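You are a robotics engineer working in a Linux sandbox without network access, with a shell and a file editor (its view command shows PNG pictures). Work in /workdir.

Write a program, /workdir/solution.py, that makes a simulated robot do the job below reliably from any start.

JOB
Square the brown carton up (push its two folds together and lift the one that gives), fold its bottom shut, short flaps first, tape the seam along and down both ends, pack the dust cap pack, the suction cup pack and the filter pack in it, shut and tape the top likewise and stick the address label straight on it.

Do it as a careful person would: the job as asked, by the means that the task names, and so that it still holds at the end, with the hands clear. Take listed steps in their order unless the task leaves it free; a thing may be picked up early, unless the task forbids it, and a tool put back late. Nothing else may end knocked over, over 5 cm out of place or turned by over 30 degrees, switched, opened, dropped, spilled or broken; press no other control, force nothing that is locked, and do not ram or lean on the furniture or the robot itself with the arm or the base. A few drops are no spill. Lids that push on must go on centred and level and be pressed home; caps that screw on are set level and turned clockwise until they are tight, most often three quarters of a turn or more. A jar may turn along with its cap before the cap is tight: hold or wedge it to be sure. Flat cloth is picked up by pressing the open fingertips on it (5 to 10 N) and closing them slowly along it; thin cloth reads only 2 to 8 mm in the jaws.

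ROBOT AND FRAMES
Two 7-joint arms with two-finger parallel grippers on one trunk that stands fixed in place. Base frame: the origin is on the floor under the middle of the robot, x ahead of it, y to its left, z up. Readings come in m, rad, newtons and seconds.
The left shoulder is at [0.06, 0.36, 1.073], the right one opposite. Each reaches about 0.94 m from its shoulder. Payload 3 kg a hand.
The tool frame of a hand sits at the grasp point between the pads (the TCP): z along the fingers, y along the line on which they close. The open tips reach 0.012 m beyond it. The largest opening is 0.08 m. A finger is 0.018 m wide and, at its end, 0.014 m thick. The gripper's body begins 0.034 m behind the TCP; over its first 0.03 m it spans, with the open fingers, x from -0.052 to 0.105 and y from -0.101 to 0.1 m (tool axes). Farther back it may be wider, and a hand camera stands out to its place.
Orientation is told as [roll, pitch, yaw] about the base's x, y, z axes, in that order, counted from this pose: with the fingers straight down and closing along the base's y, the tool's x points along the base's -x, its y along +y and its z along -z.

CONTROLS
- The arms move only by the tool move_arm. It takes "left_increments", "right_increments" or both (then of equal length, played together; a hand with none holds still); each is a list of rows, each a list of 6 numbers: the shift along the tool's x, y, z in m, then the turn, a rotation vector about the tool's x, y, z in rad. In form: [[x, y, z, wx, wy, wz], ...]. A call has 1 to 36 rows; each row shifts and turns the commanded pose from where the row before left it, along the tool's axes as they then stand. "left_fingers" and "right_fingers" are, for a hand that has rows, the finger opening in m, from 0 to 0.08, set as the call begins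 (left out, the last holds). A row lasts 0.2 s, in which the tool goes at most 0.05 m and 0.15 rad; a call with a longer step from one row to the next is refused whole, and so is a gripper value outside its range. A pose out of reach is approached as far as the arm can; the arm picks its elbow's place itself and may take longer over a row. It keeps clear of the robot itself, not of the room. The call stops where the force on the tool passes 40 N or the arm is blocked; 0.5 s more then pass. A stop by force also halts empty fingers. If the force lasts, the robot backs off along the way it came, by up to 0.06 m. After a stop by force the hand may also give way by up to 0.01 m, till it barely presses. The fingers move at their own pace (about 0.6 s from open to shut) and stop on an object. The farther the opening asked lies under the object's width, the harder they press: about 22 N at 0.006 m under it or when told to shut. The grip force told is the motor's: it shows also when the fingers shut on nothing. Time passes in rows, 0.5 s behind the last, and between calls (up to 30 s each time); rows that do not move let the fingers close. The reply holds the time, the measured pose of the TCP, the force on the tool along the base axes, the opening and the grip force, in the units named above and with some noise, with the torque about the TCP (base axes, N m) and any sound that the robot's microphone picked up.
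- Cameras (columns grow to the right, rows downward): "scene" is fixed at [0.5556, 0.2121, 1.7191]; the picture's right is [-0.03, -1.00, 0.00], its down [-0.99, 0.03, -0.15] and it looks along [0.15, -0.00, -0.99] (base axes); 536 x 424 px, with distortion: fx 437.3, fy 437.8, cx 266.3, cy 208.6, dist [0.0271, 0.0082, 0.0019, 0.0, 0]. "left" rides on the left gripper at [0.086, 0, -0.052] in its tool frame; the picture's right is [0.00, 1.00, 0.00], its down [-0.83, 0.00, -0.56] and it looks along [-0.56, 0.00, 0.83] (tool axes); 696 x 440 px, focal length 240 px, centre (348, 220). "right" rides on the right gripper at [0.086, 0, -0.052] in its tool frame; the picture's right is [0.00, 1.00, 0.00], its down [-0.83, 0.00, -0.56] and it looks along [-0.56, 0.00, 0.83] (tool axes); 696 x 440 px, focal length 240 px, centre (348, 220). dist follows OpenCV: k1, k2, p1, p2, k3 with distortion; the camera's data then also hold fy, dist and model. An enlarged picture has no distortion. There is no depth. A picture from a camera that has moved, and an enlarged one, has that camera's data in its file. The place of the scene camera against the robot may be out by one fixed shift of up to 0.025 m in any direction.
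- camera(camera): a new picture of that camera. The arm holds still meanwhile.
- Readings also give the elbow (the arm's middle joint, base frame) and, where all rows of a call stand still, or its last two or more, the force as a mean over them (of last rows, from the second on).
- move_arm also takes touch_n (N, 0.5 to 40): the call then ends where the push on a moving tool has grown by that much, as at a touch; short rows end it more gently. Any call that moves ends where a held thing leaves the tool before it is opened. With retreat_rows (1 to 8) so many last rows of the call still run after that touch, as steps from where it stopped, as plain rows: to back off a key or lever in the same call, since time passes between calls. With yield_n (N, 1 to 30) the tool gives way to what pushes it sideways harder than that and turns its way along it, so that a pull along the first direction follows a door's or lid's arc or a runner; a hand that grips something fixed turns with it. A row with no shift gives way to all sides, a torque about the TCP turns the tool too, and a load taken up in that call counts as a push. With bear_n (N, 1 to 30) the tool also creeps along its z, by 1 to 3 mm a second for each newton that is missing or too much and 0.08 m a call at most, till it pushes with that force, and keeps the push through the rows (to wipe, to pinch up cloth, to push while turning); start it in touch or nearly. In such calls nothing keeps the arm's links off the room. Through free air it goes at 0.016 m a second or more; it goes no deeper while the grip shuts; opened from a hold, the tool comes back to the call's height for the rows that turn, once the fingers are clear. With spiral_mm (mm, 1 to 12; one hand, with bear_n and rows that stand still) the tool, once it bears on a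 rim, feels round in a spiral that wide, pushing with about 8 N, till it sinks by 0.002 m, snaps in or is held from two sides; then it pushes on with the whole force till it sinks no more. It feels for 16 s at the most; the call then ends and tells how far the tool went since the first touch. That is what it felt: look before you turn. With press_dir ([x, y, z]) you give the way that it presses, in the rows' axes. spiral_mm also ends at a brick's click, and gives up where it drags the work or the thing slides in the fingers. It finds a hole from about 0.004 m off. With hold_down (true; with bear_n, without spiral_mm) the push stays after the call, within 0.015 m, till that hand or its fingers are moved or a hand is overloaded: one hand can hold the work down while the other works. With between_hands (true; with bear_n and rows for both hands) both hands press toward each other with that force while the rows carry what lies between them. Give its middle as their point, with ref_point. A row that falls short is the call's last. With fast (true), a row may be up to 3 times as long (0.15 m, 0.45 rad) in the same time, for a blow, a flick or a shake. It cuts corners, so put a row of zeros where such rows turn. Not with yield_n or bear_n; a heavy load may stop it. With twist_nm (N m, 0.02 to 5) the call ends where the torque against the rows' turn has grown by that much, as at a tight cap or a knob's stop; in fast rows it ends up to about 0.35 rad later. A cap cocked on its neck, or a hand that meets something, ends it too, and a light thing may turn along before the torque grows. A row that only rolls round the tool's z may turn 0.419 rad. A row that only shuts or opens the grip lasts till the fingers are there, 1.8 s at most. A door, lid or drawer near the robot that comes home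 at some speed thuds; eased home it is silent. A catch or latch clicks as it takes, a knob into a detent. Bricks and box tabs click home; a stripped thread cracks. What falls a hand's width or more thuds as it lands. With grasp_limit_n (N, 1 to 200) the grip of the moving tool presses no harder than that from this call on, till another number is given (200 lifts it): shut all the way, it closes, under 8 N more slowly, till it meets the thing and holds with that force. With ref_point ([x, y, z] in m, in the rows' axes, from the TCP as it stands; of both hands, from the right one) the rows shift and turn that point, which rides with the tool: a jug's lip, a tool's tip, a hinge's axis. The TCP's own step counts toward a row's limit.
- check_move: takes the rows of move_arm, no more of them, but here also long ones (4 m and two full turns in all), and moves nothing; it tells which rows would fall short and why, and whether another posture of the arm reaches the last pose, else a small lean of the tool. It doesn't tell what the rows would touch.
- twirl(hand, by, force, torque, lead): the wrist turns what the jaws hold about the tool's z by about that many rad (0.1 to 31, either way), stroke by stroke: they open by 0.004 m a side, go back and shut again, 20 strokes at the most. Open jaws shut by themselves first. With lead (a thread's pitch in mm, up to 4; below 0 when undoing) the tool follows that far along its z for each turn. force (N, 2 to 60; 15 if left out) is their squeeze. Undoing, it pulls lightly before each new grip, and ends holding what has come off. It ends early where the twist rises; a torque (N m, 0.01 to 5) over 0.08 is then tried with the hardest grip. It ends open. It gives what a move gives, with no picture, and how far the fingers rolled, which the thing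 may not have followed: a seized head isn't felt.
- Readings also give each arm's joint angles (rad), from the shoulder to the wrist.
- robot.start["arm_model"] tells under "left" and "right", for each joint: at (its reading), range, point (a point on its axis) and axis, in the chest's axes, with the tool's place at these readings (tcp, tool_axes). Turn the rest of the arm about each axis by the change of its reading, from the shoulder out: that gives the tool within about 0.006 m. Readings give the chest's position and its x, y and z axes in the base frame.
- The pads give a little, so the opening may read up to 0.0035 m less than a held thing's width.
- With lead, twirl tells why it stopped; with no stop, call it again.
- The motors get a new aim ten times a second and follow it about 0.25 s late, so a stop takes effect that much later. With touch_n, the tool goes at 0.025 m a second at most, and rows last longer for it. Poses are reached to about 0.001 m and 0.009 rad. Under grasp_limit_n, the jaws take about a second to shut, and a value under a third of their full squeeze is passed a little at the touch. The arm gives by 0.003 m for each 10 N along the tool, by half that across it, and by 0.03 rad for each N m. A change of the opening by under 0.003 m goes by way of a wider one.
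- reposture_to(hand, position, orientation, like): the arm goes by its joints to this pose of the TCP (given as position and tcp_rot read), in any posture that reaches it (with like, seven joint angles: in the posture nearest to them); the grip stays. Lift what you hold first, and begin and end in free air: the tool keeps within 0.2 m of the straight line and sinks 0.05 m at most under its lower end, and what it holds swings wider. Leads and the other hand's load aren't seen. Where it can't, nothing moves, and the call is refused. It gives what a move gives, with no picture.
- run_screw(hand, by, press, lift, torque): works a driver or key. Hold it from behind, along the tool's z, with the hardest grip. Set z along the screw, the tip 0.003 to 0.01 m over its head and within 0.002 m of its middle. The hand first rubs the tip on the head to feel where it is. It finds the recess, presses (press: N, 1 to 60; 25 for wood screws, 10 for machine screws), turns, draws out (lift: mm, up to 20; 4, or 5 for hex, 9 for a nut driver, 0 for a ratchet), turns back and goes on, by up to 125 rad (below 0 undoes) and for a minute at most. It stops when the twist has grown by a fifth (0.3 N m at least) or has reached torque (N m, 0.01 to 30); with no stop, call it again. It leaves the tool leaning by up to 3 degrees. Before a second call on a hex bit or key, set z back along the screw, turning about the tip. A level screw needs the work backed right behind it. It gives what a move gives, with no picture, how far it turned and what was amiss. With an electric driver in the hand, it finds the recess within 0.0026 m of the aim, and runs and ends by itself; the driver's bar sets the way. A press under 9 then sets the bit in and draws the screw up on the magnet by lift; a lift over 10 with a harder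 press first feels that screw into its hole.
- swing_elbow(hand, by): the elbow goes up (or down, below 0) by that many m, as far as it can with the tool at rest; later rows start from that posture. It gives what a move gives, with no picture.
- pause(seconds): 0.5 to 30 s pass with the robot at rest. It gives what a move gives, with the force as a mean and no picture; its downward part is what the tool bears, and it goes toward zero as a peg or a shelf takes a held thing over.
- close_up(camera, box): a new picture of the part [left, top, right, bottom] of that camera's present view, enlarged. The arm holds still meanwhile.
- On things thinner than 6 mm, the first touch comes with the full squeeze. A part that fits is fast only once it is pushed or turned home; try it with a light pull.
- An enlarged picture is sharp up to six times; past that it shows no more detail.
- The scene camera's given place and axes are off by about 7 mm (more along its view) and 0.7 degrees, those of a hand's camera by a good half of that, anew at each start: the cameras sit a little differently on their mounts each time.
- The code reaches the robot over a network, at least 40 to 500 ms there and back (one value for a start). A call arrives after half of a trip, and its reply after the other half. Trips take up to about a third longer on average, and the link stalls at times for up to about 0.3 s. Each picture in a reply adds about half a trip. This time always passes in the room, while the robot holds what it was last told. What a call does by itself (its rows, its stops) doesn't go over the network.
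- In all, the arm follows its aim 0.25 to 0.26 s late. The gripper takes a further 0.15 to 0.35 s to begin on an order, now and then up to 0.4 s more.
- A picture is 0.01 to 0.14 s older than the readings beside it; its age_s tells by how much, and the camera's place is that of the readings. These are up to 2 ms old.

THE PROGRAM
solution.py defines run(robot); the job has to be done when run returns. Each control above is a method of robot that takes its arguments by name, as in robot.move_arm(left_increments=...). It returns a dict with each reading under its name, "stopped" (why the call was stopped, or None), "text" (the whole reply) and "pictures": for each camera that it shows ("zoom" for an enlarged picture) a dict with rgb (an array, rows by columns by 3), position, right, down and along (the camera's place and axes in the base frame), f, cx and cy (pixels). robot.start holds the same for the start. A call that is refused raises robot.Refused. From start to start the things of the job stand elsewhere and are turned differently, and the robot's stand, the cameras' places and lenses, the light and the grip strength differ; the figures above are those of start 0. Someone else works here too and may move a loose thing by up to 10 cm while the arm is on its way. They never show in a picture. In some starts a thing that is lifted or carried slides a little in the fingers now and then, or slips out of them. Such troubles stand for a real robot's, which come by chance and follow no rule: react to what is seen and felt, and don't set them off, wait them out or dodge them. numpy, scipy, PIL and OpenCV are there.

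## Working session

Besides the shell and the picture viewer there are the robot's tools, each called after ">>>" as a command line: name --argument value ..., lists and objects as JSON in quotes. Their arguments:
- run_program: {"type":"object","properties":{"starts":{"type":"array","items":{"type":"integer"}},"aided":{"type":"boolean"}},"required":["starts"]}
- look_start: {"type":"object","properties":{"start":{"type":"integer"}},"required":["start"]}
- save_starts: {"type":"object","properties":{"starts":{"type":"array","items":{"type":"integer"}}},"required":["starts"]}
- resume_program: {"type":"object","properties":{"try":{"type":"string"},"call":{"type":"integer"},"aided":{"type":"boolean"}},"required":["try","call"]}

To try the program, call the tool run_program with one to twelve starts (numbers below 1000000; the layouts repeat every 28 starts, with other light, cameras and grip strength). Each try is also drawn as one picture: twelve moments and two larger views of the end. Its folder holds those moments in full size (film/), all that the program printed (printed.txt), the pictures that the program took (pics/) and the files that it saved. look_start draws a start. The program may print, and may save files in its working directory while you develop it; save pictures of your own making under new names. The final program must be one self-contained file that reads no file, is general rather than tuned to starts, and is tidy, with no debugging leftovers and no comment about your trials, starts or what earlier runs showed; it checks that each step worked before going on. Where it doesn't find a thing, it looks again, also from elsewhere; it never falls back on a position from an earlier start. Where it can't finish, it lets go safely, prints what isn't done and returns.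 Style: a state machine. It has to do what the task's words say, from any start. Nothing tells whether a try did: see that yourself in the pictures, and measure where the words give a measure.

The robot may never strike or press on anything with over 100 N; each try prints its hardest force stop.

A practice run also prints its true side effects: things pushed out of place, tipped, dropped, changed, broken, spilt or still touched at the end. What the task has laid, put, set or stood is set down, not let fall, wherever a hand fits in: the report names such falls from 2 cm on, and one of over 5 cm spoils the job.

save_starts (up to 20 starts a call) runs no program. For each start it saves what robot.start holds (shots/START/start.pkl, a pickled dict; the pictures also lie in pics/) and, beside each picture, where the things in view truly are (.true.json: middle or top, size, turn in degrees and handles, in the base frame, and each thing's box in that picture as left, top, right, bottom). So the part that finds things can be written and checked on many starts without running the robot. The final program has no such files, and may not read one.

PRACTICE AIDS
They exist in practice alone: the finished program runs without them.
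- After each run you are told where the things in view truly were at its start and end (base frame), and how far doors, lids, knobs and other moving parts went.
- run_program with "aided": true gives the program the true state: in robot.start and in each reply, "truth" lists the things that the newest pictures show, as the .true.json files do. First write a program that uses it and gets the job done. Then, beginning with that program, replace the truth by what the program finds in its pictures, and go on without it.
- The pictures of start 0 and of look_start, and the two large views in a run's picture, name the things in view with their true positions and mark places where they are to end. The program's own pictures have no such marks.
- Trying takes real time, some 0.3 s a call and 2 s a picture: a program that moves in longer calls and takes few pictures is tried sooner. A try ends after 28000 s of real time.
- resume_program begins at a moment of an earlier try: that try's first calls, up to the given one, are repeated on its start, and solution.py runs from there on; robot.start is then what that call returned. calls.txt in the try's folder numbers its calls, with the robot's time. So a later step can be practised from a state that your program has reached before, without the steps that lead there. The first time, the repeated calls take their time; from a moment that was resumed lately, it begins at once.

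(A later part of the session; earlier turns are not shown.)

```bash
cd /workdir; ls; wc -l src/*.py dev/*.py; cat src/a_core.py
```

```text
dev
last.sh
pics
runs
shots
solution.py
src
start0
view
   265 src/a_core.py
    90 src/b_sight.py
   355 src/c_moves.py
   187 src/d_things.py
   182 src/e_job.py
    56 dev/dry.py
   115 dev/dv.py
     6 dev/ed.py
    14 dev/k1.py
    13 dev/k2.py
    14 dev/k3.py
    33 dev/k4.py
    14 dev/k5.py
    55 dev/kin.py
    19 dev/lay.py
    21 dev/lays.py
   177 dev/lib.py
    24 dev/long1.py
    29 dev/long2.py
    14 dev/mont.py
    15 dev/scan1.py
    24 dev/short1.py
    33 dev/sq1.py
    34 dev/sq2.py
    29 dev/sq3.py
    27 dev/stand1.py
    18 dev/t1.py
    25 dev/t2.py
    25 dev/tape1.py
    29 dev/tape2.py
    29 dev/tape3.py
    12 dev/tp.py
  1983 total
import math
import re
from collections import Counter, namedtuple

import cv2
import numpy as np
from scipy.optimize import least_squares
from scipy.spatial.transform import Rotation

X, Y, Z = np.eye(3)
HANDS = ('left', 'right')
SIDE = {'left': 1, 'right': -1}
SHOULDER = {'left': np.array([0.06, 0.36, 1.073]), 'right': np.array([0.06, -0.36, 1.073])}
FINGERS_DOWN = np.diag([-1.0, 1.0, -1.0])
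TABLE, ABOVE_ALL = 0.74, 1.06
REST = {'left': (0.52, 0.56, 1.1), 'right': (0.45, -0.4, 1.1)}


# ---------------------------------------------------------------- geometry

def vec(*values):
    return np.array(values, float)


def unit(v):
    return np.asarray(v, float) / np.linalg.norm(v)


def sin(degrees):
    return math.sin(math.radians(degrees))


def cos(degrees):
    return math.cos(math.radians(degrees))


def rot(axis, degrees):
    return cv2.Rodrigues(unit(axis) * math.radians(degrees))[0]


def heading(degrees):
    return vec(cos(degrees), sin(degrees), 0)


def bearing(v):
    return math.degrees(math.atan2(v[1], v[0]))


def wrap(angle, middle=0.0, period=360.0):
    return (angle - middle + period / 2) % period - period / 2 + middle


def level(p, z):
    return vec(p[0], p[1], z)


def down(yaw=0.0):
    return rot(Z, yaw) @ FINGERS_DOWN


def axes(z, x):
    """The tool's axes with its z along z and its x as near to x as can be."""
    z = unit(z)
    x = unit(x - z * np.dot(x, z))
    return np.column_stack([x, np.cross(z, x), z])


def placed(point, local, R):
    """The tool pose with axes R that brings the tool's point `local` to `point`."""
    return point - R @ local, R


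def tilt_and_yaw(hand, R):
    """Splits a tool orientation into a tilt and a yaw within the range of that hand's wrist."""
    axis = vec(R[1, 2], -R[0, 2], 0)
    size = np.linalg.norm(axis)
    tilt = axis / size * math.atan2(size, -R[2, 2]) if size > 1e-9 else np.zeros(3)
    upright = cv2.Rodrigues(-tilt)[0] @ R
    return np.r_[tilt, math.radians(wrap(bearing(-upright[:, 0]), -50 if hand == 'left' else 70))]


def from_tilt_and_yaw(w):
    return cv2.Rodrigues(w[:3])[0] @ down(math.degrees(w[3]))


RIM = np.array([(a, b, 0) for a in range(-2, 3) for b in range(-2, 3) if 2 in (abs(a), abs(b))]) / 4


class Block:
    """A box that stands on the table; its size is length (along its yaw), width and height."""

    def __init__(self, middle, yaw, size):
        self.middle, self.yaw, self.size = level(middle, TABLE + size[2] / 2), yaw, np.array(size, float)
        self.axes = rot(Z, yaw)
        self.along, self.across = self.axes.T[:2]

    def at(self, along=0.0, across=0.0, up=0.0):
        return self.middle + along * self.along + across * self.across + up * Z

    def outline(self):
        """Points round its foot."""
        return level(self.middle, TABLE) + (RIM * self.size) @ self.axes.T

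    def distance(self, points):
        """From the nearest of the points to the box; below zero inside."""
        beyond = ((points - self.middle) @ self.axes)
        beyond[:, :2] = abs(beyond[:, :2])
        beyond -= self.size / 2
        return float((np.linalg.norm(np.maximum(beyond, 0), axis=1) + np.minimum(beyond.max(axis=1), 0)).min())

    def gap_to(self, other):
        return min(self.distance(other.outline()), other.distance(self.outline()))


# ---------------------------------------------------------------- the arms

BODY = np.array([(side * x, y, z) for side in (-1, 1) for x, z in ((0.021, -0.034), (0.031, -0.075), (0.03, -0.108))
                 for y in np.linspace(-0.102, 0.102, 13)]
                + [(x, y, z) for y in (-0.018, 0, 0.018)
                   for x, z in ((-0.054, -0.045), (-0.054, -0.085), (0.076, -0.062), (0.095, -0.049), (0.11, -0.069))]
                + [(0.046 * cos(a), 0.046 * sin(a), z) for a in range(0, 360, 30) for z in (-0.11, -0.16)])


def hand_points(pose, opening):
    """Points on the outside of a hand at this pose."""
    fingers = [(x, side * (opening / 2 + y), z) for x in (-0.009, 0.009) for side in (-1, 1)
               for y, z in ((0, 0.012), (0.0145, 0.012), (0.016, -0.01), (0.026, -0.022))]
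    return pose[0] + np.vstack([BODY, fingers]) @ pose[1].T


def reach_left(hand, pose):
    """How much farther the arm could stretch at this pose; below zero also where the wrist cannot turn so far."""
    p, R = pose
    wrist = p - 0.2104 * R[:, 2] - SHOULDER[hand]
    depth = wrist @ R[:, 2]
    stretch = math.hypot(np.linalg.norm(wrist - depth * R[:, 2]) - 0.088, depth)
    yaw = math.degrees(tilt_and_yaw(hand, R)[3]) - bearing(wrist)
    return 0.715 - stretch if abs(yaw + 45 * SIDE[hand]) < 145 else -1.0


def within_reach(hand, p, R):
    """The pose, drawn toward the shoulder as far as the arm's length asks."""
    while -1 < reach_left(hand, (p, R)) < 0.012:
        p = p + 0.005 * unit(level(SHOULDER[hand] - p, 0))
    return p, R


class Trouble(Exception):
    """A step did not go as planned."""


def require(condition, complaint):
    if not condition:
        raise Trouble(complaint)


class Arms:
    """Moves the hands through poses (position, axes) given in the base frame."""

    def __init__(self, robot):
        self.robot = robot
        self.reply = robot.start
        self.heard = ''

    def call(self, name, **arguments):
        try:
            reply = getattr(self.robot, name)(**arguments)
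        except self.robot.Refused as refusal:
            raise Trouble(f'{name} was refused: {refusal}')
        if 'left_position' in reply:
            self.reply = reply
        self.heard += ' '.join(re.findall(r'heard: (.*)', reply['text']))
        return reply

    def pose(self, hand):
        turn = Rotation.from_euler('xyz', self.reply[hand + '_tcp_rot']).as_matrix()
        return vec(*self.reply[hand + '_position']), turn @ FINGERS_DOWN

    def point(self, hand, local):
        p, R = self.pose(hand)
        return p + R @ local

    def force(self, hand):
        return vec(*self.reply[hand + '_wrist_force'])

    def gap(self, hand):
        return self.reply[hand + '_finger_gap']

    def _rows(self, ways, step, turn):
        """Rows of equal number for all hands; None in a pose keeps that part of the pose before."""
        now = {hand: self.pose(hand) for hand in ways}
        rows = {hand: [] for hand in ways}
        for i in range(max(map(len, ways.values()))):
            legs, count = {}, 1
            for hand, way in ways.items():
                p0, R0 = now[hand]
                p1, R1 = way[i] if i < len(way) else (None, None)
                p1, R1 = p0 if p1 is None else p1, R0 if R1 is None else R1
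                w0, w1 = tilt_and_yaw(hand, R0), tilt_and_yaw(hand, R1)
                if np.trace(R0.T @ R1) > 1:
                    w1[3] = wrap(w1[3], w0[3], 2 * math.pi)
                swing = np.linalg.norm(w1[:3] - w0[:3])
                angle = math.hypot(swing, abs(w1[3] - w0[3]) + swing * min(1, np.linalg.norm(w0[:3] + w1[:3]) / 4))
                count = max(count, math.ceil(np.linalg.norm(p1 - p0) / step - 0.05), math.ceil(angle / turn - 0.05))
                legs[hand] = p0, p1, w0, w1
            for hand, (p0, p1, w0, w1) in legs.items():
                for k in range(1, count + 1):
                    p, R = p0 + (p1 - p0) * k / count, from_tilt_and_yaw(w0 + (w1 - w0) * k / count)
                    before, turned = now[hand]
                    rows[hand].append([*(turned.T @ (p - before)), *Rotation.from_matrix(turned.T @ R).as_rotvec()])
                    now[hand] = p, R
        return rows

    def move(self, ways, fingers=None, step=0.04, turn=0.13, hold=0, press=None, **options):
        """Plays the ways {hand: [pose, ...]} together; tells whether a touch ended them.

        `press` is the direction of bear_n in the base frame."""
        rows = self._rows(ways, step, turn)
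        rows = {hand: np.array(r + [[0.0] * 6] * hold).tolist() for hand, r in rows.items()}
        first = next(iter(rows))
        for i in range(0, len(rows[first]), 36):
            arguments = {hand + '_increments': r[i:i + 36] for hand, r in rows.items()}
            if fingers is not None and i == 0:
                arguments.update({hand + '_fingers': fingers[hand] if isinstance(fingers, dict) else fingers
                                  for hand in rows})
            if press is not None:
                arguments['press_dir'] = (self.pose(first)[1].T @ unit(press)).tolist()
            reply = self.call('move_arm', **arguments, **options)
            if reply['stopped']:
                if 'touch_n' in options and 'as was asked' in reply['stopped']:
                    return True
                raise Trouble(reply['stopped'])
            for metres, radians in re.findall(r'short by ([\d.]+) m and ([\d.]+) rad', reply['text']):
                if float(metres) > 0.006 or float(radians) > 0.04:
                    raise Trouble('a pose was out of reach')
        return False

    def go(self, hand, *way, **options):
        return self.move({hand: list(way)}, **options)

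    def shift(self, hand, by, **options):
        return self.go(hand, (self.pose(hand)[0] + by, None), **options)

    def shift_both(self, by, **options):
        return self.move({hand: [(self.pose(hand)[0] + by(hand), None)] for hand in HANDS}, **options)

    def travel(self, goals, **options):
        """Brings the hands {hand: pose} to their poses by way of a height that clears everything on the table."""
        def high(hand, p, R):
            return within_reach(hand, level(p, max(p[2], ABOVE_ALL)), R)

        self.move({hand: [high(hand, *self.pose(hand)), high(hand, *goal), within_reach(hand, *goal)]
                   for hand, goal in goals.items()}, **options)

    def withdraw(self, *hands):
        self.travel({hand: (vec(*REST[hand]), down(-20 * SIDE[hand])) for hand in hands})

    def grip(self, hand, opening, rows=5, **options):
        self.go(hand, (None, None), fingers=opening, hold=rows - 1, **options)

    def reposture(self, hand, pose, like):
        turn = Rotation.from_matrix(pose[1] @ FINGERS_DOWN).as_euler('xyz')
        reply = self.call('reposture_to', hand=hand, position=pose[0].tolist(), orientation=turn.tolist(), like=list(like))
        if reply['stopped']:
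            raise Trouble(reply['stopped'])
```

```bash
cd /workdir; cat src/b_sight.py; cat src/c_moves.py
```

```text
# ---------------------------------------------------------------- the things

LONG, SHORT, FLAP, CARD = 0.2235, 0.153, 0.075, 0.004
SHORT_CREASE, LONG_CREASE = 0.0445, 0.0485
FLAT = (0.37, 0.246, 0.011)
PACKS = {'dust cap pack': (0.085, 0.052, 0.04), 'suction cup pack': (0.08, 0.05, 0.036), 'filter pack': (0.09, 0.048, 0.032)}
GUN = (0.307, 0.125, 0.058)
LABEL, FEEDER = (0.114, 0.076, 0.075), (0.118, 0.12, 0.075)

# How the squared carton can stand: the size of its hull, and the middle of its walls (along from the hull's, above the table).
TUBE = (0.247, 0.157, 0.2275), 0.0, 0.1135
UPENDED = (0.2275, 0.157, 0.247), 0.0, 0.1235
UPENDED_SHUT = (0.2275, 0.157, 0.174), 0.0, 0.1235
ON_END = (0.174, 0.157, 0.2275), 0.0365, 0.1135
UPRIGHT = (0.2275, 0.157, 0.174), 0.0, 0.0505
UPRIGHT_SHUT = (0.2275, 0.157, 0.101), 0.0, 0.0505


class Carton(Block):
    """The squared carton; its middle is that of its walls, and its long walls run along its yaw."""

    def __init__(self, middle, yaw, stance):
        size, offset, height = self.stance = stance
        super().__init__(middle, yaw, size)
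        self.hull = Block(self.at(-offset), yaw, size)
        self.middle = level(middle, TABLE + height)


Table = namedtuple('Table', 'near right left')


class Hold:
    """How far a held thing has slid and turned from where it was meant to lie in the tool frame."""

    def __init__(self, slide=(0.0, 0.0, 0.0), turn=0.0):
        self.slide, self.turn = vec(*slide), rot(Y, turn)

    def point(self, local):
        return self.slide + self.turn @ local

    def placed(self, point, local, R):
        return placed(point, self.point(local), R @ self.turn.T)


# ---------------------------------------------------------------- seeing

class View:
    """A hand camera's picture."""

    def __init__(self, picture, shift):
        self.rgb = picture['rgb']
        self.position = vec(*picture['position']) + shift
        self.axes = np.column_stack([picture[key] for key in ('right', 'down', 'along')])
        self.focal, self.centre = picture['f'], vec(picture['cx'], picture['cy'])

    def pixels(self, points):
        local = (points - self.position) @ self.axes
        return self.focal * local[..., :2] / np.maximum(local[..., 2:], 1e-3) + self.centre


def corners(block, margin=0.0):
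    half = block.size / 2 + margin
    return np.array([block.at(a * half[0], b * half[1], c * block.size[2] / 2) for a in (-1, 1) for b in (-1, 1) for c in (-1, 1)])


class Sight(Arms):

    def __init__(self, robot):
        super().__init__(robot)
        self.camera_shift = {hand: np.zeros(3) for hand in HANDS}

    def view(self, hand, points=None):
        """A new picture from that hand, enlarged to the part that shows the points."""
        p, R = self.pose(hand)
        shift = R @ self.camera_shift[hand]
        if points is None:
            return View(self.call('camera', camera=hand)['pictures'][hand], shift)
        local = (points - p) @ R - CAMERA
        spots = 240 * (local @ CAMERA_AXES[:, :2]) / np.maximum(local @ CAMERA_AXES[:, 2:], 0.01) + PICTURE / 2
        half = PICTURE / 2 * np.clip((np.ptp(spots, axis=0) / PICTURE).max(), 1 / 6, 1)
        middle = np.clip((spots.min(axis=0) + spots.max(axis=0)) / 2, half, PICTURE - half)
        box = [int(v) for v in (*(middle - half), *(middle + half))]
        return View(self.call('close_up', camera=hand, box=box)['pictures']['zoom'], shift)


CAMERA = vec(0.086, 0, -0.052)
CAMERA_AXES = np.column_stack([Y, vec(-0.827, 0, -0.5625), vec(-0.5625, 0, 0.827)])
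PICTURE = vec(696, 440)


# ---------------------------------------------------------------- handling the carton

ASKEW = 25

TIP = vec(0, 0, 0.012)
UPPER_EDGE, LOWER_EDGE = vec(-0.009, 0, 0.012), vec(0.009, 0, 0.012)
INNER_EDGE = vec(0, 0.04, 0.0115)
ROLLER = vec(-0.1766, -0.032, 0)


def side_axes(hand, across, toward, slant):
    """A hand at its side of the carton, pointing along `toward` and inward, its camera outside."""
    outward = SIDE[hand] * across
    return axes(toward * sin(slant) - outward * cos(slant), outward)


def sliding_way(first, last, fixtures, packs):
    """Places on a way from the first to the last, bowed so that it keeps clear of other things."""
    def way(bow):
        return [Block(first.middle + s * (last.middle - first.middle) + sin(180 * s) * bow,
                      first.yaw + s * (last.yaw - first.yaw), first.size) for s in np.linspace(0, 1, 9)]

    def room(way, block):
        return np.clip(min(block.gap_to(place) for place in way[1:-1]), -0.01, 0.01)

    ways = [way(0 * X)] + [way(size * heading(angle)) for size in (0.015, 0.03) for angle in range(90, 271, 45)]
    return max(ways, key=lambda way: sum(5 * room(way, block) for block in fixtures) + sum(room(way, pack) for pack in packs))


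def spoke(flat, angle):
    """The direction from the flat carton's lower crease to its left fold, once that is lifted by the angle."""
    return Z * sin(angle) - flat.along * cos(angle)


def both(pose_of, values):
    """The ways of both hands through pose_of(hand, value)."""
    return {hand: [pose_of(hand, value) for value in values] for hand in HANDS}


def sweep(first, last, step):
    return np.linspace(first, last, max(1, math.ceil(abs(last - first) / step)) + 1)[1:]


class Handling(Sight):

    def drag(self, way):
        """Slides the flat carton through these places under the left hand's fingertips."""
        def pose(flat, up):
            creep = np.clip(0.8 * (flat.yaw - way[0].yaw), -20, 20)
            return placed(flat.at(0.025, 0, 0.0045 + up), TIP, down(flat.yaw + 90 + creep))

        self.go('left', pose(way[0], 0.1), pose(way[0], 0.015), fingers=0.08)
        self.shift('left', -0.025 * Z, step=0.002, touch_n=3)
        self.shift('left', 0 * Z, hold=5, bear_n=8, press=-Z)
        up = self.pose('left')[0][2] - pose(way[0], 0)[0][2]
        self.go('left', *[pose(flat, up) for flat in way[1:]], step=0.007, turn=0.03, bear_n=8, press=-Z)
        self.rep('dragged', ['left'], True)
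        self.shift('left', 0.03 * Z, step=0.01)

    def lifter(self, flat, point, tilt):
        """The left hand with the inside of its left fingertip at this point of the carton's left fold."""
        return placed(point, INNER_EDGE, rot(flat.across, -tilt) @ down(flat.yaw + 90))

    def push_open(self, flat):
        """Pushes the folds together and lifts the left one, until its long wall stands nearly upright."""
        def stop(out, up):
            return level(flat.at(FLAT[0] / 2 + out), TABLE + up), rot(flat.across, 48) @ down(flat.yaw)

        def lifter(up):
            return self.lifter(flat, level(flat.at(-FLAT[0] / 2 - 0.012), TABLE + up), 10)

        self.move({'left': [lifter(0.1), lifter(0.012)], 'right': [stop(0.025, 0.15), stop(0.025, 0.025)]},
                  fingers={'left': 0.08, 'right': 0.04})
        for hand, up in (('left', 0.001), ('right', 0.003)):
            self.shift(hand, -0.018 * Z, step=0.001, touch_n=2)
            self.shift(hand, up * Z)
        self.shift_both(lambda h: (0.026 if h == 'left' else -0.011) * flat.along, step=0.003)
        angles = (0, 1, 3, 6, 9, 12, 15, 19, 24, 30, 38, 46, 54, 62, 69, 75)
        for first, last in zip(angles, angles[1:]):
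            start = self.point('left', INNER_EDGE) - LONG * spoke(flat, first)
            push = self.force('left') @ spoke(flat, first)
            self.sq(first, push)
            if first > 20 and push < 1:
                raise Trouble('the fold slipped off the finger')
            inward = np.clip(0.0006 * (np.interp(last, [16, 28, 80], [20, 9, 7]) - push), -0.004, 0.004)
            self.go('left', *[self.lifter(flat, start + (LONG - inward * (a - first) / (last - first)) * spoke(flat, a),
                                          np.interp(a, [0, 30, 50, 75], [10, 20, 20, 6]))
                              for a in sweep(first, last, min(2, (last - first) / 3))])
        self.shift('left', 0 * Z, hold=5, bear_n=8, press=-spoke(flat, 85))
        self.shift('right', 0.1 * flat.along + 0.12 * Z)

    def bend_walls(self, flat, farthest):
        """Bends the opened carton well past square and keeps it there, so that it springs back to square.

        The left fingertip rides on the upper left edge; the right hand props the upper right one."""
        def arc(first, last, share=1.0):
            start = self.point('left', INNER_EDGE)
            return [start + LONG * (spoke(flat, a) - spoke(flat, first)) * vec(share, share, 1) for a in sweep(first, last, 1.5)]

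        def lifter(points):
            return [self.lifter(flat, point, 6) for point in points]

        def prop(point):
            return placed(point + (SHORT + 0.003) * flat.along, vec(-0.009, 0, 0), side_axes('right', -flat.along, -Z, 42))

        def bear(first, last, newtons):
            self.go('left', *lifter(arc(first, last)), hold=3, bear_n=newtons, press=-spoke(flat, (first + last) / 2))
            self.sq(last, self.force('left'))

        def angle():
            return 90 + math.degrees(math.acos(min(1, (self.point('left', INNER_EDGE)[2] - TABLE - 0.002) / LONG)))

        self.go('right', (level(flat.at(0.42), 1.0), side_axes('right', -flat.along, -Z, 60)))
        for first in (82, 92, 102):
            bear(first, first + 10, 6)
        way = arc(angle(), farthest, 0.8)
        self.go('right', prop(way[-1] + 0.04 * flat.along), prop(way[-1]), step=0.02)
        self.go('left', *lifter(way))
        self.rep('leaning')
        self.call('pause', seconds=30)
        self.rep('leaned')
        self.sq(angle(), self.force('left'))
        way = arc(angle(), 122)
        self.move({'left': lifter(way), 'right': [prop(point) for point in way]})
        self.rep('back')
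        bear(angle(), 110, 4)
        bear(angle(), 91, 4)
        self.shift('left', 0.012 * Z, step=0.001)
        self.shift('left', 0.08 * Z)

    def carry(self, carton, goal, tip, grip=(0.0, 0.0)):
        """Squeezes the long walls between both hands and sets the carton down at the goal.

        On the way it is tipped away from the robot by `tip` degrees. `grip` is where it is held: along, up."""
        lean = -55 if tip else -10

        def grasp(hand, spread, lean=lean, rise=0.0):
            toward = -Z * cos(lean) - carton.along * sin(lean)
            point = carton.at(grip[0], SIDE[hand] * (SHORT / 2 + CARD / 2 + spread), grip[1] + rise)
            return placed(point, UPPER_EDGE, side_axes(hand, carton.across, toward, 42))

        self.move({h: [grasp(h, 0.06, lean / 2, 0.14), grasp(h, 0.035, rise=0.04), grasp(h, 0.018)] for h in HANDS}, fingers=0.04)
        self.move(both(grasp, [0.003]), step=0.003)
        squeeze = dict(bear_n=7, between_hands=True)
        self.shift_both(lambda h: 0 * Z, hold=10, **squeeze)
        held = {hand: self.pose(hand) for hand in HANDS}

        def carried(hand, state):
            middle, yaw, angle = state
            turn = rot(Z, yaw - carton.yaw) @ rot(carton.across, angle)
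            return middle + turn @ (held[hand][0] - carton.middle), turn @ held[hand][1]

        high = TABLE + 0.18 if tip else carton.middle[2] + 0.015
        way = [(level(carton.middle, high), carton.yaw, 0)]
        way += [(level(carton.middle + s * (goal.middle - carton.middle), high),
                 carton.yaw + s * (goal.yaw - carton.yaw), tip * s) for s in sweep(0, 1, 1 / 15)]
        self.move(both(carried, way + [(goal.at(up=0.008), goal.yaw, tip)]), step=0.015, **squeeze)
        for up in (0.003, 0.001, -0.001, -0.003, -0.005, -0.007):
            self.move(both(carried, [(goal.at(up=up), goal.yaw, tip)]), step=0.001, hold=3, **squeeze)
            if self.force('left')[2] + self.force('right')[2] > 2:
                break
        self.shift_both(lambda h: SIDE[h] * 0.012 * goal.across, step=0.003)
        self.shift_both(lambda h: SIDE[h] * 0.03 * goal.across + 0.09 * Z)

    def fold_short_flaps(self, carton):
        """Each hand bends one short flap in well past level, so that it springs back less."""
        def pose(hand, angle, reach=0.04, gap=0.0):
            outward, lean = SIDE[hand] * carton.along, np.interp(angle, [20, 90], [0, 15])
            R = axes(-Z * cos(lean) - outward * sin(lean), SIDE[hand] * carton.across)
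            flap, normal = Z * cos(angle) - outward * sin(angle), outward * cos(angle) + Z * sin(angle)
            gap += CARD / 2 + 0.007 * abs(sin(angle - 90 + lean))
            point = carton.at(SIDE[hand] * LONG / 2, 0, SHORT_CREASE) + reach * flap + gap * normal
            return placed(point, vec(0, -0.047 * np.sign(R[:, 1] @ outward), 0.012), R)

        self.move({h: [(level(self.pose(h)[0], carton.middle[2] + 0.19), None), pose(h, 0, 0.14, 0.014), pose(h, 0, 0.045, 0.014)]
                   for h in HANDS}, fingers=0.08)
        self.move(both(pose, sweep(-5, 124, 5)))
        self.call('pause', seconds=6)
        self.move(both(pose, sweep(124, 55, 8)))
        self.shift_both(lambda h: 0.09 * Z)
        self.dbg('short')

    def fold_long_flaps(self, carton, left_angle, along):
        """The left hand keeps the short flaps down until the right long flap covers them, then folds the other.

        The right hand ends on the seam, `along` from the middle, and keeps both flaps shut."""
        def pose(hand, angle, reach=0.055, gap=0.0, slant=43):
            outward = SIDE[hand] * carton.across
            flap, normal = Z * cos(angle) - outward * sin(angle), outward * cos(angle) + Z * sin(angle)
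            R = side_axes(hand, rot(Z, -ASKEW if hand == 'right' else 0) @ carton.across, -Z, slant)
            gap += CARD / 2 + (0.009 * abs(normal @ R[:, 0]) if reach < FLAP else 0)
            point = carton.at(along - 0.012, SIDE[hand] * SHORT / 2, LONG_CREASE) + reach * flap + gap * normal
            return placed(point, TIP + vec(0, -0.014 * np.sign(R[:, 1] @ carton.along), 0), R)

        def on_edge(angle, gap=0.0):
            return pose('right', angle, FLAP, gap, 50)

        def holding(up):
            return placed(carton.at(0, 0.05, SHORT_CREASE + CARD / 2 + up), UPPER_EDGE, side_axes('left', carton.across, -Z, 102))

        self.go('right', pose('right', 0, 0.11, 0.025), on_edge(0, 0.02), fingers=0.002)
        self.go('left', holding(0.13), holding(0.045), fingers=0.08)
        self.go('left', holding(-0.002), step=0.004)
        self.go('right', on_edge(0, -0.002), step=0.003)
        self.shift('right', 0 * Z, hold=5, bear_n=10, press=-Z)
        for first in (0, 15):
            offset = self.pose('right')[0] - on_edge(first)[0]
            self.go('right', *[(on_edge(a)[0] + offset, None) for a in sweep(first, first + 15, 2)],
                    bear_n=10, press=-Z * cos(first + 15) - carton.across * sin(first + 15))
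        self.dbg('edge')
        self.go('left', holding(0.125), step=0.015)
        self.go('left', pose('left', left_angle, 0.115, 0.035), pose('left', left_angle, gap=0.015), fingers=0.03)
        self.go('right', *[pose('right', a, np.interp(a, [32, 62], [FLAP, 0.06]), 0, np.interp(a, [32, 62], [50, 43]))
                           for a in sweep(32, 90, 3)])
        self.shift('right', 0 * Z, hold=6, bear_n=12, press=-Z, hold_down=True)
        self.dbg('right down')
        self.go('left', *[pose('left', a) for a in sweep(left_angle - 5, 92, 4)], hold=2)
        self.shift('left', 0 * Z, hold=6, bear_n=15, press=-Z, hold_down=True)
        self.dbg('left down')
        to_seam = (carton.middle - self.point('right', LOWER_EDGE)) @ carton.across
        self.shift('right', to_seam * carton.across, step=0.003, hold=2, bear_n=5, press=-Z, fingers=0.05)
        self.shift('right', 0 * Z, hold=8, bear_n=13, press=-Z, hold_down=True)
        self.shift('left', 0.02 * Z, step=0.004)
        self.shift('left', 0.1 * Z + 0.12 * carton.across)
        self.dbg('seam')

    def open_left_flap(self, carton):
        """Bends the left long flap outward to make room for a hand; the right hand steadies the carton."""
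        def hook(angle, reach=0.055, gap=0.0):
            flap, normal = Z * cos(angle) + carton.across * sin(angle), Z * sin(angle) - carton.across * cos(angle)
            point = carton.at(-0.02, SHORT / 2, LONG_CREASE) + reach * flap + (CARD / 2 + gap) * normal
            return placed(point, LOWER_EDGE, side_axes('left', carton.across, -Z, 70))

        def pinch(up):
            return carton.at(-0.03, -SHORT / 2, LONG_CREASE + FLAP + up), down(carton.yaw)

        self.move({'left': [hook(0, 0.13, 0.018), hook(0, 0.055, 0.018)], 'right': [pinch(0.05), pinch(-0.012)]}, fingers=0.03)
        self.grip('right', 0.0)
        self.shift('right', 0 * Z, hold=5, bear_n=6, press=-Z, hold_down=True)
        self.go('left', *[hook(a) for a in sweep(-10, 85, 5)])
        self.call('pause', seconds=5)
        self.go('left', *[hook(a) for a in sweep(85, 35, 10)], hook(35, 0.1, 0.04))
        self.grip('right', 0.03, 3)
        self.shift_both(lambda h: 0.08 * Z + (h == 'left') * 0.12 * carton.across)

    def lower_into(self, carton, along, roll, height):
        """Sets the held pack down in the carton, with the hand rolled toward the far end and its camera over the open flap."""
        R = rot(carton.across, -roll) @ rot(carton.along, 10) @ axes(-Z, carton.across)
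        end = level(carton.at(along, 0.001 + 0.004 * roll / 35), height)
        lead = 0.01 * roll / 35 * carton.along
        way = [(level(end + lead, 0.97), R), (level(end + lead, 0.85), R), (level(end, 0.835), R)]
        self.go('left', (level(self.pose('left')[0], 1.0), None), (level(end, 1.02), R))
        self.go('left', way[0])
        self.go('left', *way[1:], step=0.008)
        self.dbg('in')
        self.go('left', (end, R), step=0.002, touch_n=3)
        self.rep('down', ['left'])
        self.grip('left', self.gap('left') + 0.01, 4)
        self.go('left', *way[::-1], step=0.015)

    def lay_tape(self, carton, hold):
        """Runs the gun up the near wall, along the seam and down the far wall, and cuts the tape there.

        `hold` tells how the gun lies in the left hand. The right hand starts on the seam."""
        ahead, top, roller = carton.along, LONG_CREASE + CARD / 2, hold.point(ROLLER)

        def gun(along, up, lean, across=0.0):
            return hold.placed(carton.at(along, across, top + up), ROLLER, rot(carton.across, lean) @ axes(-carton.across, Z))

        def where():
            offset = self.point('left', roller) - carton.at(up=top)
            return offset @ ahead, offset[2]

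        def roll(along, up, lean, normal, newtons, rows=0, **options):
            """Rolls on while pressing on a face; `normal` is 0 for the top and -90 or 90 for the walls."""
            self.go('left', gun(along, up, lean), step=0.004, turn=0.03, hold=rows, bear_n=newtons,
                    press=-Z * cos(normal) - ahead * sin(normal), **options)
            self.trace(carton, roller)

        def round_edge(first, leans):
            for normal, lean in zip((first + 15, first + 45, first + 75), leans):
                along, up = where()
                roll(along + 0.0085 * cos(normal), up - 0.0085 * sin(normal), lean, normal, 4.5, 2)

        self.heard = ''
        self.go('left', gun(0, 0.05, -10, 0.18), gun(-0.15, 0.04, -15), gun(-0.145, -0.055, -15), turn=0.1)
        self.go('left', gun(-0.127, -0.055, -15), step=0.003)
        roll(-0.127, -0.055, -15, -90, 5, 14)
        near = where()[0]
        roll(near, -0.005, -15, -90, 5)
        round_edge(-90, (-15, -15, -15))
        roll(-0.085, where()[1], -15, 0, 8, 4, hold_down=True)
        self.shift('right', 0.025 * Z, step=0.005)
        self.shift('right', -0.065 * carton.across, step=0.02)
        self.shift('right', -0.021 * Z, step=0.004)
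        self.shift('right', 0 * Z, hold=8, bear_n=14, press=-Z, hold_down=True)
        for along, lean in ((-0.03, 5), (0.04, 25), (near + 0.235, 45)):
            roll(along, where()[1], lean, 0, 7)
        round_edge(0, (48, 51, 54))
        self.heard = ''
        roll(where()[0], -0.06, 54, 90, 4.5)
        for lean in (42, 37, 32, 27):
            roll(where()[0], -0.06, lean, 90, 4, 3)
            if 'snap' in self.heard:
                break
        self.go('left', gun(where()[0] + 0.025, -0.055, lean), step=0.005)
        self.go('left', gun(0.15, 0.06, 30), gun(0.05, 0.08, 0, 0.22), step=0.025)
        self.shift('right', 0.02 * Z, step=0.005)
        self.shift('right', 0.12 * Z - 0.1 * carton.across - 0.1 * X)

    def take_label(self, label):
        """Pinches the end that stands out from the feeder and peels the label off."""
        R = axes(label.along * cos(30) - Z * sin(30), -label.across)

        def pose(back, up):
            return placed(level(label.at(-0.015 - back), TABLE + LABEL[2] + 0.002 + up), vec(0, 0, 0.031), R)

        self.go('right', pose(0.04, 0.0), fingers=0.056)
        self.go('right', pose(0, 0), step=0.008)
        self.grip('right', 0.0, 7)
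        self.rep('pinched', ['right'], True)
        for way in ([pose(0.03, 0.005)], [pose(0.06, 0.035), pose(0.09, 0.085)]):
            try:
                self.go('right', *way, step=0.005)
            except Trouble as trouble:
                print('peel', trouble)

    def lay_label(self, carton):
        """Sets the label's free end on the carton, lowers the rest, and lets go while the left hand holds it down."""
        top, side = LONG_CREASE + CARD / 2, -0.028

        def lowered(angle, pitch, up=0.0):
            point = carton.at(0.057 - 0.072 * cos(angle), side, top + 0.002 + 0.072 * sin(angle) + up)
            return placed(point, vec(0, 0, 0.043), axes(carton.along * cos(pitch) - Z * sin(pitch), -carton.across))

        def finger(along, up):
            R = side_axes('left', rot(Z, -20) @ carton.across, -Z, 48)
            return placed(carton.at(along, side + 0.005, top + up), LOWER_EDGE, R)

        def press(along, **options):
            self.go('left', finger(along, 0.02), finger(along, 0.004), step=0.015, fingers=0.002)
            self.shift('left', 0 * Z, hold=8, bear_n=8, press=-Z, **options)

        self.travel({'right': lowered(42, 30, 0.05), 'left': finger(0.035, 0.15)})
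        self.go('right', *[lowered(*at) for at in ((42, 30), (35, 33), (25, 40), (12, 47), (0, 52))], step=0.005)
        press(0.035, hold_down=True)
        self.grip('right', 0.012, 3)
        self.shift('right', -0.025 * self.pose('right')[1][:, 2], step=0.003)
        self.shift('right', 0.05 * Z - 0.1 * carton.along - 0.1 * carton.across)
        for along in (0.0, -0.038):
            self.shift('left', 0.015 * Z, step=0.005)
            press(along)
        self.shift('left', 0.02 * Z, step=0.005)
```

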